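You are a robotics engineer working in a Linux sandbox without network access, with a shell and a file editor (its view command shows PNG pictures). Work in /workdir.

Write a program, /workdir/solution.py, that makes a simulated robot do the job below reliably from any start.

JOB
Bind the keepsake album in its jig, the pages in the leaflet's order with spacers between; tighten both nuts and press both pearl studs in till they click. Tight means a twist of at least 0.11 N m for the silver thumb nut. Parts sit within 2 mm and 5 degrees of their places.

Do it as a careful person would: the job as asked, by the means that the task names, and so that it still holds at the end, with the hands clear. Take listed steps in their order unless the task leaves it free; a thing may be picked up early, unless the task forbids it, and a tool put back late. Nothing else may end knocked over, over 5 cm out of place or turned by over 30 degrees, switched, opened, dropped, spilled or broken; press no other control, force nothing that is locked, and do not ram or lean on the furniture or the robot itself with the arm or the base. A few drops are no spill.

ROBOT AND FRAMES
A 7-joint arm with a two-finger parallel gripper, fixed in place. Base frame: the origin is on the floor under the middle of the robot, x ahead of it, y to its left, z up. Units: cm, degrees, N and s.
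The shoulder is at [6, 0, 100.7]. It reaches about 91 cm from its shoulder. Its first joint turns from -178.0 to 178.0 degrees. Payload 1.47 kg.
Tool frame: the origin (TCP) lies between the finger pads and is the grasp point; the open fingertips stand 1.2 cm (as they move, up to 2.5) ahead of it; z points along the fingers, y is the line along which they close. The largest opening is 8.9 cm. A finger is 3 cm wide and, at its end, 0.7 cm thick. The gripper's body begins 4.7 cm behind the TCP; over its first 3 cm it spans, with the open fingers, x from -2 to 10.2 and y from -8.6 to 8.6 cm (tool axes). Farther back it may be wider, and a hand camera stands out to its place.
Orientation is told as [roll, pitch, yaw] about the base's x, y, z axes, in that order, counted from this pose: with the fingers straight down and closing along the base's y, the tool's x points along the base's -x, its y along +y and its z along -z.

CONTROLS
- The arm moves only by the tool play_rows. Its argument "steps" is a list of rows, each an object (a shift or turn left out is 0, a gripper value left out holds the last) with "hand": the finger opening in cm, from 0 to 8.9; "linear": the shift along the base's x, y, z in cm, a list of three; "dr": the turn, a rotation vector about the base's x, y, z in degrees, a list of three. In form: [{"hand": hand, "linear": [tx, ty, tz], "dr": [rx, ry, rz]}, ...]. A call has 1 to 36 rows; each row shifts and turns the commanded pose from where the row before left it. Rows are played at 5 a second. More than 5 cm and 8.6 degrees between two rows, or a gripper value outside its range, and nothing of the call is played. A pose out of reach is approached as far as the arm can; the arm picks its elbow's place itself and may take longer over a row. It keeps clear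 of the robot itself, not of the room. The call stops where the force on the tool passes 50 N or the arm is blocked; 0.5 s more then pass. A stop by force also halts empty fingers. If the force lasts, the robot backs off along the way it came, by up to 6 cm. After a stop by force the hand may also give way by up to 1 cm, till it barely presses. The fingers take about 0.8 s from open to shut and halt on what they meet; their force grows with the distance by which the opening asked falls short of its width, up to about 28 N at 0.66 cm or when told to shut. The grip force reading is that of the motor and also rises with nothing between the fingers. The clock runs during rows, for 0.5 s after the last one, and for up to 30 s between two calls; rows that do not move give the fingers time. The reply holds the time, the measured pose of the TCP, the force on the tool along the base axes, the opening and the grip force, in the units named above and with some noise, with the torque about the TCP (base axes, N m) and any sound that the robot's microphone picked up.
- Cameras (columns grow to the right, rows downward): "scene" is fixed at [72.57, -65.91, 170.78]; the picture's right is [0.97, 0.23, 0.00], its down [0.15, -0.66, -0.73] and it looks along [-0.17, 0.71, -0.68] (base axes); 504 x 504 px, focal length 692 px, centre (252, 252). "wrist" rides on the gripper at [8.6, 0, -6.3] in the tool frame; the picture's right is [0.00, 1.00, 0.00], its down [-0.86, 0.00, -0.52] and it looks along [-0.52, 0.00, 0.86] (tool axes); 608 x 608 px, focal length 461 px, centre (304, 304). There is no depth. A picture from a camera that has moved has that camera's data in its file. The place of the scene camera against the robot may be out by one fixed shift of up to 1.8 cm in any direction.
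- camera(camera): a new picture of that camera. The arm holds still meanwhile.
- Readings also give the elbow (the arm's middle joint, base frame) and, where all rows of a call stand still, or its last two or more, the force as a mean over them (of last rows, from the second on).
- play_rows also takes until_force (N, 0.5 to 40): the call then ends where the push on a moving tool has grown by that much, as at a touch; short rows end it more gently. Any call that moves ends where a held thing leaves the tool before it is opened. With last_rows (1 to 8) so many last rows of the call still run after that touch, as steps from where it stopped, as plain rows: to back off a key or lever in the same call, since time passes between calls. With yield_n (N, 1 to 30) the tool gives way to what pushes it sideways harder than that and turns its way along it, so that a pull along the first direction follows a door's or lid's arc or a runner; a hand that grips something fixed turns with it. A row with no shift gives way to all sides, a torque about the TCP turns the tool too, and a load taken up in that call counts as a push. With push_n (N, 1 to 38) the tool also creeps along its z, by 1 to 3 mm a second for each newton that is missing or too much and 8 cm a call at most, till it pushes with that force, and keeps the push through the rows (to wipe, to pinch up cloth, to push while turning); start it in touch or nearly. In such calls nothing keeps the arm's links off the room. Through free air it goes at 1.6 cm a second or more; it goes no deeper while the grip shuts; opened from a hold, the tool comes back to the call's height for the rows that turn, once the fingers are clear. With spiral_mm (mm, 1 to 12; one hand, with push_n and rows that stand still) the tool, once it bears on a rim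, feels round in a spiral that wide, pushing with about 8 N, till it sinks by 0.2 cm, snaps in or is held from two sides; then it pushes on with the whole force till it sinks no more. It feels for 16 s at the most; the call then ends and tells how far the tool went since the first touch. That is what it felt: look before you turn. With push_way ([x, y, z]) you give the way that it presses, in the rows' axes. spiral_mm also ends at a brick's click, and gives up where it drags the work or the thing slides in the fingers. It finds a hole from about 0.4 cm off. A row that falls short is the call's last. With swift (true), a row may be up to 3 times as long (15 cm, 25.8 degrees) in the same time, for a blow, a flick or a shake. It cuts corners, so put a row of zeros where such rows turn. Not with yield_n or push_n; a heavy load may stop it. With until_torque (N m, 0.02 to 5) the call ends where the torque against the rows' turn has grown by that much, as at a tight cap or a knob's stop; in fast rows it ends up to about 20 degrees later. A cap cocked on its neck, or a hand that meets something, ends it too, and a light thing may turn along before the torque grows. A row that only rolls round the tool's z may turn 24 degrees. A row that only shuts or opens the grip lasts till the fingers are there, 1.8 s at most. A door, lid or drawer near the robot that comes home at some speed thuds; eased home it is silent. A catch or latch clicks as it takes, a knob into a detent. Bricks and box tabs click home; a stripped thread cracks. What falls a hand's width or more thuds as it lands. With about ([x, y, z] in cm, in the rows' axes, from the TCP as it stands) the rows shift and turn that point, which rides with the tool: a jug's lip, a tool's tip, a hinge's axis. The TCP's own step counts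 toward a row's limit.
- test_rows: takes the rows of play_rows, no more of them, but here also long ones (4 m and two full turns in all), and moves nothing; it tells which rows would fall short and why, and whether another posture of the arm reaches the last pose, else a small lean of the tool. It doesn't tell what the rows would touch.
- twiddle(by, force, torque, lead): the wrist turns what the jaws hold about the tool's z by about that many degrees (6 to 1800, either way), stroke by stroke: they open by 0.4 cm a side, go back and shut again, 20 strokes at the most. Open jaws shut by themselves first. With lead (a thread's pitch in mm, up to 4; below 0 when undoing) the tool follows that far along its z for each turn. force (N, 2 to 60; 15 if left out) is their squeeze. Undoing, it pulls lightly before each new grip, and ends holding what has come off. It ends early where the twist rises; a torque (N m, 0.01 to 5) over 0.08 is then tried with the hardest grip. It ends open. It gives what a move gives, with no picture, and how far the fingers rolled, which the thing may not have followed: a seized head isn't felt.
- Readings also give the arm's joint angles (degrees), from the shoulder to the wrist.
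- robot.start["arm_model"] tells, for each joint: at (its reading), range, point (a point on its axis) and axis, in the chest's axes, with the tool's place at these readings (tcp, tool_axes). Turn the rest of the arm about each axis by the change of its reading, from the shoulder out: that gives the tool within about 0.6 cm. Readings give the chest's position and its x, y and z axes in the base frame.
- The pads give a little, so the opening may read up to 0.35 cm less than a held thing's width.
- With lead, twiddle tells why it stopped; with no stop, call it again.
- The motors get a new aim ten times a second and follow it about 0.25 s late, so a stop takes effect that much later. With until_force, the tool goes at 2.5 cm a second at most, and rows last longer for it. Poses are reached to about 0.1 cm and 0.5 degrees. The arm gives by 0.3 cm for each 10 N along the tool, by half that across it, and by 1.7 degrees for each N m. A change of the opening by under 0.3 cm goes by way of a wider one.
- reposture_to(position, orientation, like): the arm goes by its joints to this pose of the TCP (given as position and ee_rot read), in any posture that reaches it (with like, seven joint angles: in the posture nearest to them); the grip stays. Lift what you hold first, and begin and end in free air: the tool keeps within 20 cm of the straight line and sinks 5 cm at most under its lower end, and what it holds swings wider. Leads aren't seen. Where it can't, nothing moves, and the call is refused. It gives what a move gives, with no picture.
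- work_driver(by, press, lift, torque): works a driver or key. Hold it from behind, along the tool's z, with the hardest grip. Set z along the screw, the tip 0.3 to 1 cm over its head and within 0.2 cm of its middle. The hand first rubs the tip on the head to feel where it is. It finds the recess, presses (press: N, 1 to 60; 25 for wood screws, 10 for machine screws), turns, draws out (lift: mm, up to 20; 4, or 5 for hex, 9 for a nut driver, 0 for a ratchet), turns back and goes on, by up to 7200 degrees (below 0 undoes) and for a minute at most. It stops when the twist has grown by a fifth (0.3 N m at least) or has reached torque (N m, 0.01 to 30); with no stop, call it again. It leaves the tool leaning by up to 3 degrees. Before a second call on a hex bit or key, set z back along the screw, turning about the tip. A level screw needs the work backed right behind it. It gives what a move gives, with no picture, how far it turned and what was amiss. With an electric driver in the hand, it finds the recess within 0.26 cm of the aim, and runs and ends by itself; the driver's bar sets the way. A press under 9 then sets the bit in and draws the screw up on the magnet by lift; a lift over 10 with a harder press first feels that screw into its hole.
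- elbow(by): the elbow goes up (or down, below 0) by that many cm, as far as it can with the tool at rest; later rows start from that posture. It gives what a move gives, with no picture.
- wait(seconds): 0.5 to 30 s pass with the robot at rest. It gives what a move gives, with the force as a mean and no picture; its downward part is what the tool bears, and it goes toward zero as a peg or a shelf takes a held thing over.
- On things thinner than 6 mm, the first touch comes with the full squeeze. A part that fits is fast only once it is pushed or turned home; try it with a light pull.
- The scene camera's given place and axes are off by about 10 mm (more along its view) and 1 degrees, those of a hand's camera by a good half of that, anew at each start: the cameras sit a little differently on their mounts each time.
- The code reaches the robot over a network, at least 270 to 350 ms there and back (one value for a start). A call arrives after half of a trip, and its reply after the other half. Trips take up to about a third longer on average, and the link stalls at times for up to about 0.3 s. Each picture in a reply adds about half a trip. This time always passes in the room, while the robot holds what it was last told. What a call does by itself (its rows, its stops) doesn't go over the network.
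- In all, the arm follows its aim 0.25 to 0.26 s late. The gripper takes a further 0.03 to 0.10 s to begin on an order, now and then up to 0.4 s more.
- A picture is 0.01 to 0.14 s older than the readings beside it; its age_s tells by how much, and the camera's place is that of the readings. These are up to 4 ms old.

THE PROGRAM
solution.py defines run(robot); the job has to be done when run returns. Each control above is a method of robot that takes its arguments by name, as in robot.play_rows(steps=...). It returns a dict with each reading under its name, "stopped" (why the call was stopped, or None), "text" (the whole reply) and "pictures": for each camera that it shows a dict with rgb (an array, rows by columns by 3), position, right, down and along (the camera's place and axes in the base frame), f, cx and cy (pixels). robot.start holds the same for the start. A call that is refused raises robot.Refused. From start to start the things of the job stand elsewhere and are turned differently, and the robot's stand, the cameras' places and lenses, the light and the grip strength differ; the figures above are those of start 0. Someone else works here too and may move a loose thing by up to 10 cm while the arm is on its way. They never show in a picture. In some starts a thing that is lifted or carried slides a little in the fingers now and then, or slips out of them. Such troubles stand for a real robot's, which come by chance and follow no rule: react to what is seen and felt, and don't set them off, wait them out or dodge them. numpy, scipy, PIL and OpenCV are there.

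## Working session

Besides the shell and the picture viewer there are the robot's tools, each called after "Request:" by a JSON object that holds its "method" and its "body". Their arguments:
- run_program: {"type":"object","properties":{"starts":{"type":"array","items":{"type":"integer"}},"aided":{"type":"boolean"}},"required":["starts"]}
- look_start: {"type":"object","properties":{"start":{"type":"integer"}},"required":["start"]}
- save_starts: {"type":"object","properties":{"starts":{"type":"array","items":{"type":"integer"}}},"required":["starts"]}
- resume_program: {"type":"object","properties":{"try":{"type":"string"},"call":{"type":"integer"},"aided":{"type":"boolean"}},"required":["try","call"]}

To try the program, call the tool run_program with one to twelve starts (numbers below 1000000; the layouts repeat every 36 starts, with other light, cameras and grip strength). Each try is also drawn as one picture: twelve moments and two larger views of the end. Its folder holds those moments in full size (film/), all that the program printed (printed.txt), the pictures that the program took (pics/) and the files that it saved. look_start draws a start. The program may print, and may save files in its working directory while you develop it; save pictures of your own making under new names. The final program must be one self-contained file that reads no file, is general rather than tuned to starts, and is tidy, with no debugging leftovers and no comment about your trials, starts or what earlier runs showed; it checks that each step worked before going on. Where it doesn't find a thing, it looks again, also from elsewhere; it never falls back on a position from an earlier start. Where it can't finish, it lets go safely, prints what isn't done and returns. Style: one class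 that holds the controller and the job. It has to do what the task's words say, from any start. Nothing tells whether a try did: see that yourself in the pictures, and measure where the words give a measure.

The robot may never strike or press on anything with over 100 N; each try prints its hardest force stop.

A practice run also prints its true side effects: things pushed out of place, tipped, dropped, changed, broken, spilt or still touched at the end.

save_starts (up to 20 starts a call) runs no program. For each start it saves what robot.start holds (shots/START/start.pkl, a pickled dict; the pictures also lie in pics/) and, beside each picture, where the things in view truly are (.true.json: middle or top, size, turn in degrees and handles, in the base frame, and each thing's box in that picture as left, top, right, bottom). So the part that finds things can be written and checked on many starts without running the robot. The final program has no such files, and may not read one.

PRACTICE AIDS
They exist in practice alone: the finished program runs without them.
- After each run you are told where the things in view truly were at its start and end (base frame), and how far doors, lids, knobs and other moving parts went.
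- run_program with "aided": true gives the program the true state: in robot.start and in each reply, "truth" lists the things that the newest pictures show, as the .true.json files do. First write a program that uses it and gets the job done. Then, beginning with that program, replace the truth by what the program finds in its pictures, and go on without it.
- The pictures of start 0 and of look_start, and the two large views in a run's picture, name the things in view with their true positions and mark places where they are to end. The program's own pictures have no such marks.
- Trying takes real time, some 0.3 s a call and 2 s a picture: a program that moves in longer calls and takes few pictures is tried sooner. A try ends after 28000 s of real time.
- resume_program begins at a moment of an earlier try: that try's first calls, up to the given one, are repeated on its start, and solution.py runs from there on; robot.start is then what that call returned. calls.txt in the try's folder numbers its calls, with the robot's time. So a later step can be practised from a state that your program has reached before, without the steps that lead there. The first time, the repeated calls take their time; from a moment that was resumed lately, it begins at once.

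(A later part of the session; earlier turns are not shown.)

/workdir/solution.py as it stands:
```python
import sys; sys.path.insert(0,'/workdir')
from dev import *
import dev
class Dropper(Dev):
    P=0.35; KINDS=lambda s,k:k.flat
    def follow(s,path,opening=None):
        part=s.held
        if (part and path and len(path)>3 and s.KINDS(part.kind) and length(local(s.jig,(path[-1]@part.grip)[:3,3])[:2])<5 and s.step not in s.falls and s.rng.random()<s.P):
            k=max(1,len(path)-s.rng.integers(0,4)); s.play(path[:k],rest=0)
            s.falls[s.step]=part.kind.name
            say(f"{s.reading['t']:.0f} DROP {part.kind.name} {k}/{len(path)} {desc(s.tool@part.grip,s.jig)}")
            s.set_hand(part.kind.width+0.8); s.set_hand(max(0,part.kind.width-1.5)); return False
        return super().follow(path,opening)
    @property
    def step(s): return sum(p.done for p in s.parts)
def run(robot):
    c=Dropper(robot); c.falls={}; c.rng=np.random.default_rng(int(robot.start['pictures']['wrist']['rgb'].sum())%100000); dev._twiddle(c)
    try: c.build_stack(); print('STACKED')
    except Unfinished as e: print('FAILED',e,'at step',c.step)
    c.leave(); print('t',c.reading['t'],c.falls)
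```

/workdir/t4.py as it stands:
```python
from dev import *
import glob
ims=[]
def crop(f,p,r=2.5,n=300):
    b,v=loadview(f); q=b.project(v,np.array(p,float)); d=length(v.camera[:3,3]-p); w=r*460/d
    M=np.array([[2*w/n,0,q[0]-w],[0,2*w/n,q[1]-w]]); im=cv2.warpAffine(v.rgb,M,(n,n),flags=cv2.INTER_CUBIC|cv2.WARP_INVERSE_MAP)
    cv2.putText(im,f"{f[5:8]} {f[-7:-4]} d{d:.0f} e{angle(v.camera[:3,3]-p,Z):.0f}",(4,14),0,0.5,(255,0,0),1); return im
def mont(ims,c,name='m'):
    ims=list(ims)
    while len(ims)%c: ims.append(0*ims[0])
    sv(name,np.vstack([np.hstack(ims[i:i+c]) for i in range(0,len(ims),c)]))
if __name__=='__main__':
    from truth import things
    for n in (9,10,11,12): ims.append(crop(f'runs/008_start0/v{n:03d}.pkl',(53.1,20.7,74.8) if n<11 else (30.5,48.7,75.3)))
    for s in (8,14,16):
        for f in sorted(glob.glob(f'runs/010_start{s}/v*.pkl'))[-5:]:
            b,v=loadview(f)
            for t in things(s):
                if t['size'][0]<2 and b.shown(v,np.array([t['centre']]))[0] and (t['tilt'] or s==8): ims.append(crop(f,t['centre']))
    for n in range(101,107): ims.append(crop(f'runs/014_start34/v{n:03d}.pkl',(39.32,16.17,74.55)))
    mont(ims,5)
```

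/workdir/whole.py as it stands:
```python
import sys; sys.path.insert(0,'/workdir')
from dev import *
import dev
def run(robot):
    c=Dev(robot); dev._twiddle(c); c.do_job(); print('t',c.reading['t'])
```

```bash
cd /workdir && cat src/20_cam.py src/30_cal.py src/35_plates.py
```

```text
    # ---------------------------------------------------------------- pictures

    def view_of(self, picture, camera=None):
        """A picture with its camera's pose and its colours as log R/G, log B/G and log G."""
        if camera is None:
            axes = np.array([picture[key] for key in ("right", "down", "along")]).T
            camera = pose(axes, picture["position"])
        rgb = np.asarray(picture["rgb"], np.float32)
        red, green, blue = cv2.split(np.log(cv2.GaussianBlur(rgb, (0, 0), 0.7) + 4))
        return Record(rgb=rgb, colour=np.dstack([red - green, blue - green, green]) - self.tint,
                      camera=camera, focal=picture["f"], tool=self.tool,
                      centre=np.array([picture["cx"], picture["cy"]]) - 0.5,
                      clear=np.ones(rgb.shape[:2], np.float32))

    def snap(self):
        return self.hand_view(self.listen(self.robot.camera(camera="wrist"))["pictures"]["wrist"])

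    def hand_view(self, picture):
        view = self.view_of(picture, self.tool @ self.mount)
        for solid in self.finger_boxes(self.tool, self.reading["opening"], 0.08):
            self.blank(view, view.clear, solid)
        return view

    def blank(self, view, image, solid):
        """Clears the part of an image that a box covers."""
        pixels = np.clip(self.project(view, corners(solid)), -1e5, 1e5)
        cv2.fillConvexPoly(image, cv2.convexHull(pixels.round().astype(np.int32)), 0)

    @staticmethod
    def project(view, points):
        seen = local(view.camera, points)
        return view.focal * seen[..., :2] / np.maximum(seen[..., 2:], 0.1) + view.centre

    @staticmethod
    def flatten(view, image, frame, half, scale):
        """The image as it lies on the frame's xy plane; columns run along x and rows along y."""
        lens = np.array([[view.focal, 0, view.centre[0]], [0, view.focal, view.centre[1]], [0, 0, 1]])
        grid = np.array([[1 / scale, 0, -half[0]], [0, 1 / scale, -half[1]], [0, 0, 1]])
        warp = lens @ (np.linalg.inv(view.camera) @ frame)[:3, [0, 1, 3]] @ grid
        size = (round(2 * half[0] * scale) + 1, round(2 * half[1] * scale) + 1)
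        return cv2.warpPerspective(image, warp, size, flags=cv2.INTER_LINEAR | cv2.WARP_INVERSE_MAP)

    def looking(self, target, distance, axes, pixel=(0, -40)):
        """The tool pose with these axes that shows the target that far from the picture's middle."""
        ray = axes @ self.mount[:3, :3] @ unit(np.array([*pixel, 460.0]))
        return pose(axes, target - distance * ray - axes @ self.mount[:3, 3])

    def match(self, view, image, frame, half, shape, reach, yaws, scale=3):
        """Correlates a shape with an image on a plane; returns the peaks as (score, pose).

        shape(x, y) gives the expected value and the weight of each point within reach of it.
        """
        flat = self.flatten(view, image, frame, half, scale)
        size = int(reach * scale)
        y, x = np.mgrid[-size:size + 1, -size:size + 1] / scale
        best, best_yaw = np.zeros_like(flat), np.zeros_like(flat)
        for yaw in yaws:
            cos, sin = np.cos(np.radians(yaw)), np.sin(np.radians(yaw))
            value, weight = (a.astype(np.float32) for a in shape(cos * x + sin * y, cos * y - sin * x))
            value, weight = cv2.GaussianBlur(value, (0, 0), 0.7), weight / weight.sum()
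            value -= (value * weight).sum()
            mean, square, joint = (cv2.filter2D(a, -1, b, borderType=cv2.BORDER_CONSTANT) for a, b in
                                   ((flat, weight), (flat * flat, weight), (flat, value * weight)))
            score = joint / np.sqrt((square - mean ** 2 + 0.02) * (value ** 2 * weight).sum())
            best_yaw[score > best] = yaw
            best = np.maximum(best, score)
        peaks = np.argwhere((best == cv2.dilate(best, np.ones((2 * scale + 1,) * 2))) & (best > 0.3))
        found = [(best[row, column], nudge(frame, (0, 0, best_yaw[row, column],
                                                   column / scale - half[0], row / scale - half[1], 0)))
                 for row, column in peaks]
        return sorted(found, key=lambda peak: -peak[0])

    # ---------------------------------------------------------------- the jig and the camera

    def spot_jig(self, view, around=(40, 0), half=(55, 85), heights=(0.5,)):
        """The rough pose of the red back cover with its three buttons, or None."""
        def back_cover(x, y):
            button = np.hypot(np.minimum(abs(x), abs(abs(x) - BUTTON_X)), y - BUTTON_Y) < BUTTON_RADIUS
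            card = (abs(x) < PAGE_LENGTH / 2) & (abs(y) < PAGE_WIDTH / 2)
            return card & ~button, (abs(x) < 6.3) & (abs(y) < 3.4)

        redness = view.colour[..., 0] + 1.2 * np.minimum(view.colour[..., 1] + 0.1, 0)
        image, planes = np.clip((redness - 0.3) / 0.4, 0, 1), [shift(*around[:2], self.table + z) for z in heights]
        found = [peak for plane in planes for peak in self.match(view, image, plane, half, back_cover, 7.5, range(0, 360, 8))]
        score, frame = max(found, key=lambda peak: peak[0], default=(0, None))
        return frame if score > 0.63 else None

    def button_eyes(self, view, buttons):
        """The buttons' thread holes near this pose: their places in that frame and their pixels."""
        scale, half = 25, (6, 3)
        flat = cv2.GaussianBlur(self.flatten(view, view.rgb[..., :2].mean(2), buttons, half, scale), (0, 0), 1)
        disc = cv2.getStructuringElement(cv2.MORPH_ELLIPSE, (9, 9))
        dark = cv2.morphologyEx(flat, cv2.MORPH_BLACKHAT, disc)
        corners = lattice((-1, 1), (-1, 1)) * BUTTON_EYE
        fours = np.min([np.roll(dark, (corner * scale).round().astype(int), (0, 1))
                        for corner in corners], 0)
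        grid = np.dstack(np.mgrid[:dark.shape[0], :dark.shape[1]][::-1]) / scale - half
        places, pixels = [], []
        for middle in lattice((-BUTTON_X, 0, BUTTON_X), (BUTTON_Y,)):
            near = fours * (length(grid - middle) < 1.7)
            for corner in corners if near.max() > 10 else ():
                eye = grid.reshape(-1, 2)[near.argmax()] + corner
                for _ in range(3):
                    patch = length(grid - eye) < 0.2
                    eye = np.average(grid[patch], 0, np.maximum(dark[patch] - 0.3 * dark[patch].max(), 1e-6))
                places.append((*(middle + corner), 0))
                pixels.append(self.project(view, carry(buttons, (*eye, 0))))
        return np.reshape(places, (-1, 3)), np.reshape(pixels, (-1, 2))

    def adjust(self, views, eyes, buttons, loss):
        """Fits the camera's mount and the buttons' pose to the eyes seen; returns the pose and the misses."""
        mount = self.mount

        def misses(step):
            self.mount = nudge(mount, step[:6])
            for view in views:
                view.camera = view.tool @ self.mount
            frame = nudge(buttons, (0, 0, *step[6:]))
            return np.concatenate([(self.project(view, carry(frame, places)) - pixels).ravel()
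                                   for view, (places, pixels) in zip(views, eyes)] + [0.3 * step[:6]])

        step = least_squares(misses, np.zeros(10), loss=loss).x
        return nudge(buttons, (0, 0, *step[6:])), abs(misses(step)[:-6])

    def calibrate(self, buttons):
        """Looks at the buttons from many sides to find the camera's true mount and the jig."""
        yaw, views = bearing(buttons[:3, 0]), []
        for side, lean, roll, pixel in ((0, 0, 0, (0, -50)), (0, 28, 0, (-100, 60)),
                                        (0, -15, -10, (-100, -160)), (-55, 15, 0, (130, -120)),
                                        (-90, 25, 0, (0, -120)), (-125, 10, 0, (-130, -120)),
                                        (-180, 0, 0, (0, -50)), (-180, 25, -10, (0, 50))):
            tool = self.looking(buttons[:3, 3], 20.5, self.tool_axes(yaw + side, lean, roll), pixel)
            if self.reaches(tool) and self.follow([tool]):
                views.append(self.snap())
        sightings = [self.spot_jig(view, buttons[:3, 3], (14, 14), (-2, 0.5, 3)) for view in views]
        for loss in ("soft_l1", "cauchy", "cauchy"):
            eyes = [self.button_eyes(view, buttons if seen is None else seen) for view, seen in zip(views, sightings)]
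            buttons, misses = self.adjust(views, eyes, buttons, loss)
            sightings = [buttons] * len(views)
        if (misses < 1).sum() < 90:
            self.mount = CAMERA_MOUNT
            return False
        self.jig = self.album = buttons @ shift(z=-BACK_COVER_TOP - ORNAMENT)
        self.table = self.jig[2, 3]
        ring = carry(self.jig, lattice(np.linspace(-7, 7, 30), (-8, -7, -6, 6, 7), (0,)))
        seen = np.concatenate([self.sample(view, view.colour, ring)[self.shown(view, ring)] for view in views])
        seen = seen[length(seen[:, :2] - TABLE_COLOUR) < 0.25]
        self.tint[:2] = np.median(seen[seen[:, 2] <= np.median(seen[:, 2]), :2], 0) - TABLE_COLOUR
        self.fixtures = {"table": [box(self.jig, 100, 100, (-5, 0))],
                         "jig": [box(self.jig, 7.6, 4.1, (0, 0.6)), box(self.jig, 6.3, 3.4, (0, 1.5))]}
        self.note_album(self.jig)
        return True

    def note_album(self, frame):
        """Keeps the album's place; it has some play in the jig."""
        self.album = pose(turn(Z * bearing(frame[:3, 0])), (*frame[:2, 3], self.table))
        self.fixtures["posts"] = [box(self.album @ shift(x, POST_Y), 0.22, 0.22, (0, POST_TOP))
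                                  for x in (-POST_X, POST_X)]

    def find_jig(self):
        """Finds the jig with the scene camera or from above, then exactly with the hand camera."""
        seen = self.spot_jig(self.view_of(self.robot.start["pictures"]["scene"]))
        self.go_home()
        sweep = [SHOULDER * (1, 1, 0) + 58 * turn(Z * side) @ X + self.table * Z for side in (30, 0, 60, -30)]
        for spot in ([] if seen is None else [seen[:3, 3]]) + sweep:
            tool = self.looking(spot, 35, self.tool_axes(bearing(spot - SHOULDER) - 80, 25))
            if self.follow([tool], WIDE_OPEN):
                seen = self.spot_jig(self.snap())
                if seen is not None and self.calibrate(seen):
                    return
                self.go_home()
        raise Unfinished("the jig was not found")

    # ---------------------------------------------------------------- finding flat things

    @staticmethod
    def likeness(colours, colour, spread=0.2):
        return np.exp(-np.sum(((colours[..., :len(colour)] - colour) / spread) ** 2, -1)).astype(np.float32)

    def sample(self, view, image, points):
        pixels = self.project(view, points).astype(np.float32)
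        values = cv2.remap(image, pixels.reshape(-1, pixels.shape[-2], 2), None, cv2.INTER_LINEAR)
        return values.reshape(pixels.shape[:-1] + image.shape[2:])

    def shown(self, view, points):
        """Which of the points lie in the picture, clear of the fingers."""
        return self.sample(view, view.clear, points) > 0.99

    def face_colour(self, view, kind, frame):
        """The colour that the plate's face has in this picture."""
        points = carry(frame, FACE_GRID * kind.size)
        colours = self.sample(view, view.colour, points)
        weights = self.likeness(colours, kind.colour) * self.shown(view, points)
        return np.median(colours[weights >= 0.5 * weights.max()], 0)

    def plate_edges(self, view, kind, frame, reach):
        """Searches across the outline for the plate's edges, each seen as a plane through the camera.

        Where a side face shows, the edge may be anywhere on it: that is its slack, in pixels.
        """
        eye, white = view.camera[:3, 3], tuple(kind.colour) == WHITE
        rays = local(frame, eye) - kind.outline
        facing = np.maximum(np.sum(unit(rays) * kind.outward, 1), 0) * ((kind.sides < 4) | (not white))
        points = kind.outline - np.outer(facing > 0, Z * kind.size[2] * (0.5 if white else 1))
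        slack = facing * kind.size[2] * view.focal / length(rays) * (0.5 if white else 0.15)
        stride = length(frame[:3, 3] - eye) / view.focal / 2
        span, count = max(4, round(0.25 / stride)), round(reach / stride)
        offsets = np.arange(-count - span, count + span + 1) * stride
        lines = carry(frame, points[:, None] + kind.outward[:, None] * offsets[:, None])
        colours = self.sample(view, view.colour, lines)
        like = self.likeness(colours, self.face_colour(view, kind, frame)[:2], 0.11 if white else 0.22)
        weights = (like + 1e-6) * np.exp(3 * colours[..., 2]) * (offsets < 0)
        light = np.average(colours[..., 2], 1, weights)[:, None]
        like *= np.exp(-((colours[..., 2] - light) / (0.25 if white else 1.2)) ** 2)
        total, offsets = np.cumsum(like, 1), offsets[span:-span]
        drop = (2 * total[:, span:-span] - total[:, :-2 * span] - total[:, 2 * span:]) / span
        slope = length(gaussian_filter1d(self.sample(view, view.rgb, lines), 1.5, 1, order=1))[:, span:-span]
        best = (np.maximum(drop, 0) ** 2 * slope * np.exp(-0.7 * (offsets / reach) ** 2)).argmax(1)
        near = slope ** 4 * (abs(np.arange(len(offsets)) - best[:, None]) <= 3) + 1e-9
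        seen = carry(frame, points + kind.outward * (near @ offsets / near.sum(1))[:, None])
        planes = unit(np.cross(seen - eye, np.cross(Z, kind.outward) @ frame[:3, :3].T))
        found = drop[np.arange(len(points)), best] > 0.25
        usable = self.shown(view, lines[:, span:-span:2]).all(1) & ((facing == 0) | (kind.sides < 4))
        return [column[usable] for column in (points, planes, 0 * points + eye, kind.sides, slack, found)]

    def fit(self, views, kind, frame, reaches=(1.0, 0.6, 0.3, 0.15), stiffness=(0.1, 0.1, 0, 0, 0, 0)):
        """Fits a plate's pose to its edges, held to the guess by a stiffness for each turn and shift.

        Returns the pose and its support: the share of the outline that fits, or 0 if sides are amiss.
        """
        start, spread, pull = frame, 0.0, np.r_[np.maximum(stiffness, 0.01), 1.0 if kind.flat else 30.0]
        edges = self.plate_edges if kind.flat else self.round_edges
        for reach in reaches:
            points, planes, eyes, sides, slack, found = map(np.concatenate, zip(
                *(edges(view, kind, frame, reach) for view in views)))
            for _ in range(5):
                rays = carry(frame, points) - eyes
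                normals = planes * (views[0].focal / length(rays))[:, None]
                misses = np.sum(rays * normals, 1) + spread
                normals = normals @ frame[:3, :3]
                slopes = np.c_[np.radians(np.cross(points, normals)), normals, np.ones(len(points))]
                weights = found / (1 + (misses ** 2 + 9 * slack ** 2) / (0.4 + 3 * reach) ** 2)
                drift = np.r_[turn_between(start, frame) @ start[:3, :3], local(start, frame[:3, 3]), spread]
                step = -np.linalg.solve((slopes.T * weights) @ slopes + np.diag(pull ** 2),
                                        (slopes.T * weights) @ misses + pull ** 2 * drift)
                frame, spread = nudge(frame, step), spread + step[6]
        fitting = found & (abs(misses) < 1.3 + slack)
        shares = [fitting[sides == side].mean() for side in range(5) if (sides == side).sum() > 3]
        lenient = bool(not kind.flat or kind.rails or fitting[sides == 4].sum() > max(9, 0.75 * (sides == 4).sum()))
        whole = len(shares) >= (4 if kind.flat else 2) and sorted(shares)[lenient] > 0.25 and abs(spread) < 1.5
        self.dbg = (np.round(shares, 2), round(spread, 2))
        return frame, fitting.mean() if whole else 0.0

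    def confirm_plate(self, views, kind, guess):
        """The pose of a plate that lies near a guess, turned so that its holes fit, or None."""
        amiss = length(self.face_colour(views[-1], kind, guess)[:2] - kind.colour)
        if amiss > (0.12 if kind is SPACER else 0.22):
            return None
        wide, best, merit = kind.width == PAGE_WIDTH, None, -np.inf
        for tilt in ((0, 0), (20, 0), (-20, 0), (0, 12), (0, -12), (45, 0), (-45, 0)) if wide else ((0, 0),):
            rough = self.fit(views, kind, nudge(guess, (*tilt, 0, 0, 0, 0)), (1.0, 0.6, 0.3))[0]
            for yaw in (0, 180) if wide else (0,):
                frame, share = self.fit(views, kind, nudge(rough, (0, 0, yaw, 0, 0, 0)), (0.3, 0.15))
                contrast = 0 if kind.rails else self.hole_contrast(views[-1], kind, frame)
                if (share > 0.55 and contrast < 0.6 and share - contrast / 2 > merit
                        and -0.6 < frame[2, 3] - self.table < 8):
                    best, merit = frame, share - contrast / 2
            if merit > 0.8:
                break
        return best

    def spot_plates(self, view, kind, around, radius):
        """The poses of the plates of a kind that a picture shows around a point, at about its height."""
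        def card(x, y):
            outside = np.maximum(abs(x) - kind.size[0] / 2, abs(y) - kind.size[1] / 2)
            return outside < 0, abs(outside) < 0.9

        image = self.likeness(view.colour, kind.colour, 0.22) * view.clear
        if kind.rails:
            image = 1 - self.likeness(view.colour, TABLE_COLOUR, 0.3)
        elif kind is SPACER:
            whiteness = view.colour[..., 2] + 3 * np.minimum(view.colour[..., 1], 0)
            ridges = cv2.morphologyEx(whiteness, cv2.MORPH_TOPHAT, np.ones((41, 41)))
            image = np.clip(ridges / 0.3, 0, 1) * self.likeness(view.colour, WHITE) * view.clear
        back_cover_shows = not any(map(self.placed, PAGES))
        for name in ("leaflet", "jig") if kind is COVER and back_cover_shows else ("leaflet",):
            self.blank(view, image, self.fixtures[name][0])
        plane = pose(self.jig[:3, :3], around)
        yaws = range(-30, 31, 4) if kind.rails else range(-91, 90, 7)
        peaks = self.match(view, image, plane, (radius, radius), card, length(kind.size) / 2 + 1, yaws)
        found = []
        for _, frame in peaks[:14 if kind is SPACER else 3]:
            if all(length(frame[:3, 3] - other[:3, 3]) > kind.width * 0.7 for other in found):
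                frame = self.confirm_plate([view], kind, frame)
                if frame is not None and all(length(frame[:3, 3] - other[:3, 3]) > 1 for other in found):
                    found.append(frame)
        return found

    def hole_contrast(self, view, kind, frame):
        """How much like the plate's face its post holes look, from 0 to 1."""
        points = carry(frame, [(x + dx, y + dy, 0) for x, y, _ in kind.holes[:2]
                               for dx, dy in lattice((-0.12, 0, 0.12), (-0.12, 0, 0.12))])
        like = self.likeness(self.sample(view, view.colour, points), self.face_colour(view, kind, frame), 0.3)
        shown = self.shown(view, points)
        return like[shown].mean() if shown.any() else 0.55

    # ---------------------------------------------------------------- the leaflet

    def spot_leaflet(self, view):
        """The pose of the white sheet that leans behind the jig, or None."""
        sheet = pose(turn(X * LEAFLET_SLOPE), Z * LEAFLET_FOOT) @ shift(y=LEAFLET.width / 2)
        frames = [self.jig @ pose(turn(Z * yaw), (x, y, 0)) @ sheet
                  for x, y, yaw in lattice(range(-8, 13), range(4, 20), range(-15, 16, 3))]
        blue = view.colour[..., 1] + view.colour[..., 2]
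        inside, outside = (np.array([carry(frame, LEAFLET.outline + side * LEAFLET.outward) for frame in frames])
                           for side in (-0.6, 0.6))
        steps = np.clip(self.sample(view, blue, inside) - self.sample(view, blue, outside), -0.15, 0.15)
        best = frames[(steps * self.shown(view, inside) * self.shown(view, outside)).sum(1).argmax()]
        frame, share = self.fit([view], LEAFLET, best, (1.0, 0.6, 0.4))
        return frame if share > 0.5 else None

    def page_order(self, view, sheet):
        """The pages in the order of the leaflet's panels 2 to 6, by the colour of each new page."""
        colours = np.array([kind.colour for kind in PAGES]) - WHITE
        votes = []
        for panel in range(1, 6):
            middle = np.array([-15.0 + 10.0 * (panel % 4), 7.9 - 8.3 * (panel // 4), 0])
            patch = middle + lattice(np.linspace(-2.6, 2.6, 40), np.linspace(-1.3, 1.3, 20), (0,))
            seen = self.sample(view, view.colour, carry(sheet, patch))[:, :2] - self.face_colour(view, LEAFLET, sheet)[:2]
            seen = seen[length(seen) > 0.2]
            votes.append((angle(seen[:, None], colours) < 22).sum(0))
        panels, pages = linear_sum_assignment(votes, maximize=True)
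        return [PAGES[page] for page in pages] if np.array(votes)[panels, pages].min() > 40 else None
```

```bash
cd /workdir && cat src/38_rounds.py; cat t22.py t31.py t11.py
```

```text
    # ---------------------------------------------------------------- finding nuts and studs

    @staticmethod
    def unhidden(kind, points, ray):
        """Which points of a round part its own body leaves in sight along a ray."""
        steps = points[:, None] + np.arange(0.1, 1.9, 0.12)[:, None] * ray
        radii, heights = kind.profile.T
        body = np.interp(steps[..., 2], 0.97 * heights + np.arange(len(heights)) * 1e-4, radii, 0, 0)
        return (length(steps[..., :2]) > body - 0.02).all(1)

    def contour(self, kind, ray):
        """Evenly spread points on a round part's rims and outline as seen along a ray, with normals."""
        radius, height, outward, upward = kind.meridian.T
        cosine = -upward * ray[2] / np.maximum(outward * length(ray[:2]), 1e-9)
        grazed = np.tile((abs(cosine) < 1) & (outward > 0.1), 2)
        azimuth = np.arctan2(ray[1], ray[0]) + np.outer((-1, 1), np.arccos(np.clip(cosine, -1, 1))).ravel()
        spokes = np.c_[np.cos(azimuth), np.sin(azimuth), 0 * azimuth]
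        radius, height, outward, upward = np.tile(kind.meridian, (2, 1)).T[..., None]
        points = np.r_[kind.rims, (radius * spokes + height * Z)[grazed]]
        normals = np.r_[unit(np.cross(np.cross(Z, kind.rims), ray)), (outward * spokes + upward * Z)[grazed]]
        seen = self.unhidden(kind, points, ray)
        points, normals = points[seen], normals[seen]
        crowded = np.tril(length(np.cross(points[:, None] - points, ray)) < 0.07, -1)
        keep = np.ones(len(points), bool)
        for index in np.flatnonzero(crowded.any(1)):
            keep[index] = not (crowded[index] & keep).any()
        return points[keep], normals[keep]

    def round_edges(self, view, kind, frame, reach):
        """Searches across a round part's contour for its edges; returns what plate_edges does."""
        eye = view.camera[:3, 3]
        ray = unit(local(frame, eye))
        points, normals = self.contour(kind, ray)
        stride = length(frame[:3, 3] - eye) / view.focal / 2
        offsets = np.arange(-round(reach / stride) - 4, round(reach / stride) + 5) * stride
        lines = carry(frame, points[:, None] + normals[:, None] * offsets[:, None])
        slope = length(gaussian_filter1d(np.sqrt(self.sample(view, view.rgb, lines)), 1.2, 1, order=1))
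        best = (slope * np.exp(-(offsets / reach) ** 2)).argmax(1)
        near = slope ** 4 * (abs(np.arange(len(offsets)) - best[:, None]) <= 3) + 1e-12
        seen = carry(frame, points + normals * (near @ offsets / near.sum(1))[:, None])
        planes = unit(np.cross(seen - eye, np.cross(ray, normals) @ frame[:3, :3].T))
        sides = (bearing(self.project(view, seen) - self.project(view, frame[:3, 3])) // 90 % 4).astype(int)
        found = slope[np.arange(len(points)), best] > 0.1
        usable = self.shown(view, lines[:, 3:-3]).all(1)
        return [column[usable] for column in (points, planes, 0 * points + eye, sides, 0.0 * sides, found)]

    def round_guesses(self, view, kind, place):
        """Poses of a round part near a place, scored by edges and by brass, the likeliest first."""
        def pick(image, points):
            pixels = (self.project(view, points)[:, None] + shifts[:, None]).round().astype(int)
            return image[tuple(np.clip(pixels, 0, len(image) - 1).T[::-1])].T

        slopes = cv2.Sobel(view.colour, -1, 1, 0, scale=1 / 8) + 1j * cv2.Sobel(view.colour, -1, 0, 1, scale=1 / 8)
        grain = (slopes ** 2).sum(2) / ((abs(slopes) ** 2).sum(2) + 0.035 ** 2)
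        brass = np.clip((-view.colour[..., 1] - 0.45) / 0.3, 0, 1) * view.clear
        scale, ray = view.focal / local(view.camera, place)[2], unit(view.camera[:3, 3] - place)
        shifts, guesses = lattice(*[np.arange(-7, 8) * max(1, round(0.07 * scale))] * 2), []
        for slant in range(0, 181, 12):
            own_ray = turn(Y * slant) @ Z
            rolls = np.linspace(0, 360, int(28 * own_ray[0]) + 1, endpoint=False)
            frames = [pose(turn(ray * roll) @ turn(swing(Z, ray)) @ turn(-Y * slant), place) for roll in rolls]
            points, normals = self.contour(kind, own_ray)
            skin = kind.skin[self.unhidden(kind, kind.skin, own_ray)]
            golden = (skin[:, 2] > kind.brass[0]) & (skin[:, 2] < kind.brass[1])
            points, beside, skin = (np.array([carry(frame, spots) for frame in frames])
                                    for spots in (points, points + 0.1 * normals, skin))
            across = unit(self.project(view, beside) - self.project(view, points)) @ (1, -1j)
            edges = ((pick(grain, points) * across[:, None] ** 2).real - 0.3) * pick(view.clear, points)
            scores = edges.sum(2) + 40 * np.where(golden, pick(brass, skin) - 0.4, -pick(brass, skin)).mean(2)
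            guesses += [(row.max(), moved(frame, view.camera[:3, :2] @ shifts[row.argmax()] / scale))
                        for row, frame in zip(scores, frames)]
        return sorted(guesses, key=lambda guess: -guess[0])

    def bare_table(self, view):
        """Marks the pixels that show the table top."""
        bare = (self.likeness(view.colour, TABLE_COLOUR, 0.05) * view.clear > 0.5) & (view.colour[..., 2] > 4)
        return cv2.morphologyEx(np.uint8(bare), cv2.MORPH_OPEN, np.ones((13, 13)))

    def small_things(self, view, around, radius):
        """The kinds and places of compact silver or brass spots around a point, the plainest first."""
        scale, plane, bare = 10, moved(self.jig, around - self.jig[:3, 3]), self.bare_table(view)
        if not bare.any():
            return []
        free = cv2.fillConvexPoly(0 * view.clear, cv2.convexHull(cv2.findNonZero(bare)), 1)
        free *= cv2.erode(view.clear, np.ones((5, 5)))
        plates = [box(part.frame, *part.kind.spans) for part in self.parts if part.kind.flat]
        for solid in self.fixtures["leaflet"] + self.fixtures["jig"] + plates if around[2] < self.table + 4 else ():
            self.blank(view, free, solid)
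        colour, free = (self.flatten(view, image, plane, (radius, radius), scale) for image in (view.colour, free))
        red, blue, light = cv2.split(colour)
        lines = [cv2.line(np.zeros((31, 31), np.uint8), (k, 0), (30 - k, 30), 1) for k in range(0, 30, 5)]
        lines += [line.T[::-1].copy() for line in lines]
        bluer, yellower, greyer = (
            np.min([cv2.morphologyEx(image, cv2.MORPH_TOPHAT, line) for line in lines], 0) * (free > 0.99)
            for image in (blue, -blue, -red))
        silver = np.clip(np.maximum(bluer - 0.02, greyer - 0.3) / 0.08, 0, 1) * (np.hypot(red, blue) < 0.16)
        brass = (np.clip((yellower - 0.03) / 0.12, 0, 1) * (blue + 0.55 * red < -0.16)
                 * (light > np.median(view.colour[bare > 0, 2]) - 0.75))
        silver, brass = (cv2.GaussianBlur(image, (0, 0), 0.5 * scale) for image in (silver, brass))
        ground = sum(self.likeness(colour, *tone) for tone in ((TABLE_COLOUR, 0.07), (BROWN, 0.2), (COVER.colour, 0.3)))
        strength = (silver + brass) * (cv2.blur(ground, (45, 45)) > 0.3)
        peaks = np.argwhere((strength == cv2.dilate(strength, np.ones((19, 19)))) & (strength > 0.08))
        return [(STUD if brass[row, column] > 0.045 else NUT,
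                 carry(plane, (column / scale - radius, row / scale - radius, 0)))
                for row, column in sorted(peaks, key=lambda peak: -strength[tuple(peak)])]

    def confirm_round(self, views, around):
        """The kind and pose of the nut or stud that two views show near a point, or None."""
        spots = [min((place for _, place in self.small_things(view, around, 5)), default=around,
                     key=lambda place: length(place - around)) for view in views]
        pairs = []
        for kind in (NUT, STUD):
            firsts, seconds = (self.round_guesses(view, kind, spot) for view, spot in zip(views, spots))
            axes = np.array([frame[:3, 2] for _, frame in seconds])
            for score, frame in firsts[:40]:
                other_score, other = seconds[np.argmax(angle(axes, frame[:3, 2]) < 15)]
                pairs.append((score + other_score, kind, frame, other))
        for score, kind, *frames in sorted(pairs, key=lambda pair: -pair[0])[:3]:
            eyes = np.array([view.camera[:3, 3] for view in views])
            rays = unit(np.array([frame[:3, 3] for frame in frames]) - eyes)
            frame = pose(frames[0][:3, :3], crossing(eyes, eyes + rays))
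            frame, share = self.fit(views, kind, frame, (0.25, 0.15, 0.1), (0.1, 0.1, 9, 0, 0, 0))
            if angle(frame[:3, 2], Z) < 26:
                standing = pose(place=carry(frame, 0.4 * Z) - 0.4 * Z)
                standing, other_share = self.fit(views, kind, standing, (0.2, 0.1), (99, 99, 99, 0, 0, 0))
                if other_share > share - 0.15:
                    foot = standing[2, 3] + kind.spans[2][0] - self.table
                    error = min(foot, foot - SPACER_REST.size[2], key=abs)
                    frame = moved(standing, -error * (abs(error) < 0.25) * rays.sum(0) / rays[:, 2].sum())
                    share = other_share
            if score > 15 and share > 0.6 and 0.1 < frame[2, 3] - self.table < 7:
                return kind, frame
        return None
from dev import *
import glob,sys
for r in sys.argv[1:]:
    fs=sorted(glob.glob(f'runs/{r}/v*.pkl')); last={}
    for f in fs[-14:]:
        d=pickle.load(open(f,'rb'))
        for t in d['truth']:
            p=local(d['jig'],t['centre'])
            if abs(p[0])<6 and abs(p[1])<4: last[(t['name'],t.get('id',round(p[2]/0.3) if 'spacer' in t['name'] else np.sign(p[0]) if t['name'][0] in 'sp' and 'page' not in t['name'] else 0))]=(p,t)
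    print(r)
    for k,(p,t) in sorted(last.items(),key=lambda kv:kv[1][0][2]): print('  ',k[0][:12],p,'yaw',round(t['yaw']-bearing(d['jig'][:3,0]),1),'tilt',t['tilt'])
print(t)
from t4 import *
from dev import *
import glob
def best(run,k=8):
    """crop around the album from the last view that shows it best"""
    fs=sorted(glob.glob(f'runs/{run}/v*.pkl'))[-k:]; out=None
    for f in fs:
        b,v=loadview(f); c=carry(b.jig,(0,-1,2)); p=b.project(v,c); d=length(v.camera[:3,3]-c)
        if (abs(p-304)<220).all() and (out is None or d<=out[0]+1): out=(d,f,v,p)
    if out is None: return np.zeros((400,400,3),np.uint8)
    d,f,v,p=out; h=int(460*10/d)
    im=cv2.getRectSubPix(v.rgb.astype(np.uint8),(2*h,2*h),tuple(p)); im=cv2.resize(im,(400,400)); cv2.putText(im,run[-3:]+' '+f[-7:-4],(4,16),0,0.6,(255,0,0),2); return im
if __name__=='__main__':
    mont([best(r,14) for r in sys.argv[1:]],4)
from t4 import *
import sys
def full(run,ns,c=3,size=450):
    ims=[]
    for n in ns:
        d=pickle.load(open(f'runs/{run}/v{n:03d}.pkl','rb')); im=cv2.resize(d['rgb'],(size,size),interpolation=cv2.INTER_AREA); cv2.putText(im,str(n),(4,16),0,0.6,(255,0,0),2); ims.append(im)
    mont(ims,c)
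if __name__=='__main__':
    full(sys.argv[1],[int(a) for a in sys.argv[2].split(',')],int(sys.argv[3]) if len(sys.argv)>3 else 3,int(sys.argv[4]) if len(sys.argv)>4 else 450)
```

```bash
cd /workdir && grep -v "self.dbg" main.py > solution.py && python -c "import solution"
```

```text
(no output)
```

Request:
{"method": "run_program", "body": {"starts": [1001,1003,1004,1005,1006,1007]}}

```text
start 1001: the program ran to its end; ended at 1360 s after 481 calls; force stops 0; side effects: none; picture: runs/042_start1001/film.png
truly, at the start (base frame, cm): spacer strip middle [20.8, 28.2, 75.8], turned -43.0 degrees; pink page middle [67.7, -2.4, 75.9], turned -37.0 degrees; spacer strip middle [23.5, 31.1, 75.8], turned -43.0 degrees; yellow page middle [61.7, 12.3, 75.9], turned -37.0 degrees; spacer strip middle [26.2, 34.1, 75.8], turned -43.0 degrees; green page middle [62.8, -9.0, 75.9], turned -37.0 degrees; spacer strip middle [29.0, 37.0, 75.8], turned -43.0 degrees; blue page middle [56.8, 5.7, 75.9], turned -37.0 degrees; spacer strip middle [31.7, 39.9, 75.8], turned -43.0 degrees; purple page middle [51.9, -0.8, 75.9], turned -37.0 degrees; spacer strip middle [34.4, 42.9, 75.8], turned -43.0 degrees; front cover middle [77.4, 3.7, 75.8], turned -24.0 degrees; silver thumb nut middle [39.9, 19.5, 74.5], turned 135.0 degrees; pearl stud middle [41.5, 36.8, 74.8], turned -111.0 degrees; silver thumb nut middle [40.4, 49.7, 74.5], turned 56.0 degrees; pearl stud middle [36.0, 31.1, 74.8], turned -37.0 degrees
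truly, at the end (base frame, cm): pink page middle [45.2, 25.1, 75.7], turned -45.0 degrees; yellow page middle [45.2, 25.1, 76.3], turned -45.0 degrees; green page middle [45.2, 25.1, 76.9], turned -45.0 degrees; blue page middle [45.2, 25.1, 77.6], turned -45.0 degrees; purple page middle [45.2, 25.2, 78.2], turned -46.0 degrees; front cover middle [45.2, 25.2, 78.7], turned -45.0 degrees; silver thumb nut middle [44.0, 29.0, 79.4], turned -31.0 degrees; pearl stud middle [47.3, 21.8, 79.4], turned -53.0 degrees; silver thumb nut middle [49.1, 23.9, 79.4], turned 178.0 degrees; pearl stud middle [41.9, 27.4, 79.4], turned -6.0 degrees; back cover middle [45.2, 25.1, 77.2], turned -45.0 degrees; album leaflet middle [61.5, 37.2, 87.3], turned -45.0 degrees; spacer rest middle [25.3, 37.6, 74.8], turned -43.0 degrees; page rest middle [62.3, 1.7, 74.8], turned -37.0 degrees
The album is bound.

start 1003: the program ran to its end; ended at 769 s after 342 calls; force stops 0; side effects: none; picture: runs/042_start1003/film.png
truly, at the start (base frame, cm): spacer strip middle [41.4, 30.5, 75.8], turned -45.0 degrees; pink page middle [83.8, -0.1, 75.9], turned -42.0 degrees; spacer strip middle [44.2, 33.3, 75.8], turned -45.0 degrees; yellow page middle [79.2, 15.1, 75.9], turned -42.0 degrees; spacer strip middle [47.0, 36.1, 75.8], turned -45.0 degrees; green page middle [78.4, -6.2, 75.9], turned -42.0 degrees; spacer strip middle [49.8, 39.0, 75.8], turned -45.0 degrees; blue page middle [73.8, 9.0, 75.9], turned -42.0 degrees; spacer strip middle [52.7, 41.8, 75.8], turned -45.0 degrees; purple page middle [68.3, 2.9, 75.9], turned -42.0 degrees; spacer strip middle [55.5, 44.6, 75.8], turned -45.0 degrees; front cover middle [56.9, 20.6, 74.2],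 turned -11.0 degrees; silver thumb nut middle [46.3, 22.7, 74.5], turned -81.0 degrees; pearl stud middle [62.5, 59.0, 74.8], turned -91.0 degrees; silver thumb nut middle [32.2, 32.7, 74.5], turned 162.0 degrees; pearl stud middle [31.3, 41.7, 74.8], turned 67.0 degrees
truly, at the end (base frame, cm): pink page middle [62.9, 28.8, 75.7], turned -45.0 degrees; yellow page middle [62.8, 28.8, 76.3], turned -45.0 degrees; green page middle [62.9, 28.8, 76.9], turned -45.0 degrees; blue page middle [62.8, 28.8, 77.6], turned -45.0 degrees; spacer strip middle [64.2, 30.2, 77.7], turned -45.0 degrees; purple page middle [62.9, 28.8, 78.2], turned -45.0 degrees; spacer strip middle [64.3, 30.1, 78.3], turned -45.0 degrees; front cover middle [54.3, 20.2, 74.2], turned 45.0 degrees; silver thumb nut middle [46.3, 22.7, 74.5], turned -81.0 degrees; pearl stud middle [62.5, 59.0, 74.8], turned -91.0 degrees; silver thumb nut middle [32.2, 32.7, 74.5], turned 162.0 degrees; pearl stud middle [31.3, 41.7, 74.8], turned 67.0 degrees; spacer rest middle [46.2, 39.7, 74.8], turned -45.0 degrees; back cover middle [62.9, 28.8, 77.2], turned -45.0 degrees
Stopped, since a front cover would not go onto the posts. Not done: stacking the album, tightening the nuts, pressing in the studs, seating the album in its jig.

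start 1004: the program ran to its end; ended at 1221 s after 456 calls; force stops 0; side effects: album nut is still touched; picture: runs/042_start1004/film.png
truly, at the start (base frame, cm): spacer strip middle [26.1, 23.5, 75.8], turned -37.0 degrees; pink page middle [69.5, -6.3, 75.9], turned -48.0 degrees; spacer strip middle [28.5, 26.7, 75.8], turned -37.0 degrees; yellow page middle [66.6, 9.4, 75.9], turned -48.0 degrees; spacer strip middle [30.9, 29.8, 75.8], turned -37.0 degrees; green page middle [63.4, -11.7, 75.9], turned -48.0 degrees; spacer strip middle [33.4, 33.0, 75.8], turned -37.0 degrees; blue page middle [60.5, 3.9, 75.9], turned -48.0 degrees; spacer strip middle [35.8, 36.2, 75.8], turned -37.0 degrees; purple page middle [54.4, -1.6, 75.9], turned -48.0 degrees; spacer strip middle [38.2, 39.4, 75.8], turned -37.0 degrees; front cover middle [41.5, 12.5, 74.2], turned -166.0 degrees; silver thumb nut middle [45.9, 53.3, 74.5], turned -2.0 degrees; pearl stud middle [42.5, 51.5, 74.8], turned -129.0 degrees; silver thumb nut middle [35.4, 20.3, 74.5], turned -112.0 degrees; pearl stud middle [46.6, 31.5, 74.8], turned 144.0 degrees
truly, at the end (base frame, cm): spacer strip middle [50.2, 23.1, 75.2], turned -44.0 degrees; pink page middle [48.8, 21.7, 75.7], turned -45.0 degrees; spacer strip middle [50.2, 23.0, 75.8], turned -45.0 degrees; yellow page middle [48.9, 21.7, 76.3], turned -45.0 degrees; green page middle [48.8, 21.7, 77.0], turned -45.0 degrees; blue page middle [48.8, 21.7, 77.6], turned -45.0 degrees; purple page middle [48.8, 21.7, 78.2], turned -46.0 degrees; front cover middle [48.8, 21.8, 78.7], turned -45.0 degrees; silver thumb nut middle [46.0, 53.4, 77.6], turned 42.0 degrees; pearl stud middle [42.5,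 51.5, 74.8], turned -129.0 degrees; silver thumb nut middle [47.6, 25.6, 79.4], turned 150.0 degrees; pearl stud middle [46.6, 31.5, 74.8], turned 144.0 degrees; spacer rest middle [29.7, 33.3, 74.8], turned -37.0 degrees; album leaflet middle [64.3, 34.3, 87.3], turned -44.0 degrees; back cover middle [48.8, 21.7, 77.2], turned -45.0 degrees
Stopped, since there was no room to put the thumb nut down. Not done: tightening the nuts, pressing in the studs, seating the album in its jig.
The hand could not be cleared, since there was no room to put the thumb nut down.

start 1005: the program ran to its end; ended at 1340 s after 507 calls; force stops 0; side effects: none; picture: runs/042_start1005/film.png
truly, at the start (base frame, cm): spacer strip middle [30.8, 34.0, 75.8], turned -45.0 degrees; pink page middle [68.7, 8.4, 75.9], turned -51.0 degrees; spacer strip middle [33.6, 36.8, 75.8], turned -45.0 degrees; yellow page middle [66.5, 24.2, 75.9], turned -51.0 degrees; spacer strip middle [36.4, 39.7, 75.8], turned -45.0 degrees; green page middle [62.3, 3.3, 75.9], turned -51.0 degrees; spacer strip middle [39.2, 42.5, 75.8], turned -45.0 degrees; blue page middle [60.1, 19.0, 75.9], turned -51.0 degrees; spacer strip middle [42.1, 45.3, 75.8], turned -45.0 degrees; purple page middle [53.8, 13.9, 75.9], turned -51.0 degrees; spacer strip middle [44.9, 48.2, 75.8], turned -45.0 degrees; front cover middle [78.5, 16.5, 74.9], turned -142.0 degrees; silver thumb nut middle [42.5, 29.9, 74.5], turned 11.0 degrees; pearl stud middle [54.1, 40.3, 74.8], turned 31.0 degrees; silver thumb nut middle [29.5, 53.5, 74.5], turned 109.0 degrees; pearl stud middle [43.9, 24.1, 74.8], turned -162.0 degrees
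truly, at the end (base frame, cm): pink page middle [52.3, 32.2, 75.7], turned -45.0 degrees; yellow page middle [52.4, 32.2, 76.3], turned -45.0 degrees; green page middle [52.3, 32.2, 77.0], turned -45.0 degrees; blue page middle [52.3, 32.2, 77.6], turned -46.0 degrees; purple page middle [52.3, 32.3, 78.2], turned -45.0 degrees; front cover middle [52.3, 32.3, 78.7], turned -45.0 degrees; silver thumb nut middle [51.2, 36.1, 79.4], turned 36.0 degrees; pearl stud middle [54.5, 28.9, 79.4], turned 166.0 degrees; silver thumb nut middle [56.2, 31.0, 79.4], turned -14.0 degrees; pearl stud middle [49.0, 34.4, 79.4], turned -132.0 degrees; back cover middle [52.4, 32.2, 77.2], turned -45.0 degrees; spacer rest middle [35.6, 43.3, 74.8], turned -45.0 degrees; page rest middle [64.4, 13.7, 74.8], turned -51.0 degrees; album leaflet middle [68.3, 44.9, 87.3], turned -45.0 degrees
The album is bound.

start 1006: the program ran to its end; ended at 1395 s after 508 calls; force stops 0; side effects: none; picture: runs/042_start1006/film.png
truly, at the start (base frame, cm): spacer strip middle [27.2, 30.5, 75.8], turned -45.0 degrees; pink page middle [74.6, -1.3, 75.9], turned -33.0 degrees; spacer strip middle [30.0, 33.3, 75.8], turned -45.0 degrees; yellow page middle [67.9, 16.7, 75.9], turned -45.0 degrees; spacer strip middle [32.9, 36.1, 75.8], turned -45.0 degrees; green page middle [65.8, -4.5, 75.9], turned -45.0 degrees; spacer strip middle [35.7, 39.0, 75.8], turned -45.0 degrees; blue page middle [58.9, 15.2, 75.8], turned 141.0 degrees; spacer strip middle [38.5, 41.8, 75.8], turned -45.0 degrees; purple page middle [56.2, 5.2, 75.9], turned -45.0 degrees; spacer strip middle [41.4, 44.6, 75.8], turned -45.0 degrees; front cover middle [79.3, 8.9, 75.8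], turned -45.0 degrees; silver thumb nut middle [33.3, 21.5, 74.5], turned -74.0 degrees; pearl stud middle [21.7, 44.8, 74.8], turned -30.0 degrees; silver thumb nut middle [52.6, 33.9, 74.5], turned -107.0 degrees; pearl stud middle [42.2, 55.7, 74.8], turned 35.0 degrees
truly, at the end (base frame, cm): pink page middle [48.8, 28.7, 75.7], turned -45.0 degrees; yellow page middle [48.8, 28.7, 76.3], turned -45.0 degrees; green page middle [48.8, 28.7, 76.9], turned -45.0 degrees; blue page middle [48.7, 28.7, 77.6], turned -45.0 degrees; purple page middle [48.7, 28.7, 78.2], turned -45.0 degrees; front cover middle [48.7, 28.7, 78.7], turned -45.0 degrees; silver thumb nut middle [47.6, 32.6, 79.4], turned -168.0 degrees; pearl stud middle [45.4, 30.9, 79.4], turned -30.0 degrees; silver thumb nut middle [52.6, 27.5, 79.4], turned -94.0 degrees; pearl stud middle [50.9, 25.3, 79.4], turned -37.0 degrees; back cover middle [48.8, 28.7, 77.2], turned -45.0 degrees; spacer rest middle [32.1, 39.7, 74.8], turned -45.0 degrees; album leaflet middle [65.0, 40.7, 87.3], turned -45.0 degrees; page rest middle [66.8, 6.1, 74.8], turned -45.0 degrees
The album is bound.

start 1007: the program ran to its end; ended at 1765 s after 626 calls; force stops 0; side effects: none; picture: runs/042_start1007/film.png
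truly, at the start (base frame, cm): spacer strip middle [39.2, 24.5, 75.8], turned -37.0 degrees; pink page middle [77.4, -0.7, 75.9], turned -47.0 degrees; spacer strip middle [41.6, 27.7, 75.8], turned -37.0 degrees; yellow page middle [74.2, 14.9, 75.9], turned -47.0 degrees; spacer strip middle [44.1, 30.8, 75.8], turned -37.0 degrees; green page middle [68.3, -2.1, 75.9], turned 135.0 degrees; spacer strip middle [46.5, 34.0, 75.8], turned -37.0 degrees; blue page middle [68.2, 9.3, 75.9], turned -47.0 degrees; spacer strip middle [48.9, 37.2, 75.8], turned -37.0 degrees; purple page middle [58.2, 6.1, 75.9], turned 165.0 degrees; spacer strip middle [51.4, 40.4, 75.8], turned -37.0 degrees; front cover middle [86.7, 6.0, 75.5], turned -80.0 degrees; silver thumb nut middle [47.7, 12.9, 74.5], turned -17.0 degrees; pearl stud middle [54.9, 52.5, 74.8], turned -77.0 degrees; silver thumb nut middle [49.8, 49.1, 74.5], turned 53.0 degrees; spacer rest middle [42.8, 34.3, 74.8], turned -37.0 degrees
truly, at the end (base frame, cm): pink page middle [59.4, 25.2, 75.7], turned -45.0 degrees; spacer strip middle [60.7, 26.5, 75.8], turned -44.0 degrees; yellow page middle [59.4, 25.2, 76.3], turned -45.0 degrees; green page middle [59.4, 25.2, 76.9], turned -45.0 degrees; blue page middle [59.4, 25.2, 77.6], turned -45.0 degrees; purple page middle [59.4, 25.2, 78.2], turned -45.0 degrees; spacer strip middle [60.7, 26.6, 78.2], turned -45.0 degrees; front cover middle [59.4, 25.3, 78.7], turned -45.0 degrees; silver thumb nut middle [58.1, 29.1, 79.4], turned -163.0 degrees; pearl stud middle [56.0, 27.4, 79.4], turned 178.0 degrees; silver thumb nut middle [63.3, 24.0, 79.4], turned -60.0 degrees; pearl stud middle [61.6, 21.9, 79.4], turned -51.0 degrees; spacer rest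 middle [42.8, 34.3, 74.8], turned -37.0 degrees; back cover middle [59.4, 25.2, 77.2], turned -44.0 degrees; album leaflet middle [75.7, 36.5, 87.3], turned -44.0 degrees
The album is bound.
```

```bash
cd /workdir; ls runs/042_start1003 runs/042_start1003/pics | head -30; tail -50 runs/042_start1003/calls.txt | cut -c1-200; tail -20 runs/042_start1004/calls.txt | cut -c1-200
```

```text
runs/042_start1003:
calls.txt
film
film.png
pics
printed.txt
solution.py

runs/042_start1003/pics:
000_scene.json
000_scene.png
000_wrist.json
000_wrist.png
004_wrist.json
004_wrist.png
007_wrist.json
007_wrist.png
009_wrist.json
009_wrist.png
012_wrist.json
012_wrist.png
014_wrist.json
014_wrist.png
019_wrist.json
019_wrist.png
024_wrist.json
024_wrist.png
027_wrist.json
027_wrist.png
030_wrist.json
293 657.8 s play_rows
294 660.2 s play_rows
295 662.1 s play_rows
296 663.5 s play_rows
297 665.1 s play_rows
298 669.4 s play_rows
299 669.8 s camera
300 674.4 s play_rows
301 678.1 s play_rows
302 680.2 s play_rows
303 681.9 s play_rows
304 684.0 s play_rows
305 687.3 s play_rows
306 687.7 s camera
307 691.1 s play_rows
308 691.5 s camera
309 693.8 s play_rows
310 695.9 s play_rows
311 698.2 s play_rows
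312 700.1 s play_rows
313 701.4 s play_rows
314 703.1 s play_rows
315 707.5 s play_rows
316 708.0 s camera
317 712.8 s play_rows
318 716.4 s play_rows
319 718.5 s play_rows
320 720.2 s play_rows
321 722.3 s play_rows
322 725.5 s play_rows
323 726.6 s elbow
324 727.8 s play_rows
325 728.2 s camera
326 731.7 s play_rows
327 732.1 s camera
328 734.7 s play_rows
329 736.8 s play_rows
330 739.1 s play_rows
331 741.0 s play_rows
332 742.3 s play_rows
333 744.0 s play_rows
334 748.2 s play_rows
335 748.6 s camera
336 753.1 s play_rows
337 756.7 s play_rows
338 759.2 s play_rows
339 761.0 s play_rows
340 763.2 s play_rows
341 765.9 s play_rows
342 768.5 s reposture_to
437 1178.7 s play_rows
438 1179.0 s camera
439 1182.4 s play_rows
440 1183.5 s elbow
441 1184.6 s play_rows
442 1185.0 s camera
443 1190.6 s play_rows
444 1191.9 s elbow
445 1192.9 s play_rows
446 1193.2 s camera
447 1196.5 s play_rows
448 1196.9 s camera
449 1208.9 s play_rows
450 1209.2 s camera
451 1212.2 s play_rows
452 1214.2 s play_rows
453 1216.5 s play_rows
454 1218.3 s play_rows
455 1219.7 s play_rows
456 1221.3 s play_rows
```

View /workdir/runs/042_start1004/film.png

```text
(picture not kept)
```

```bash
cd /workdir && cp solution.py fallback1.py && cp whole.py solution.py
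```

```text
(no output)
```

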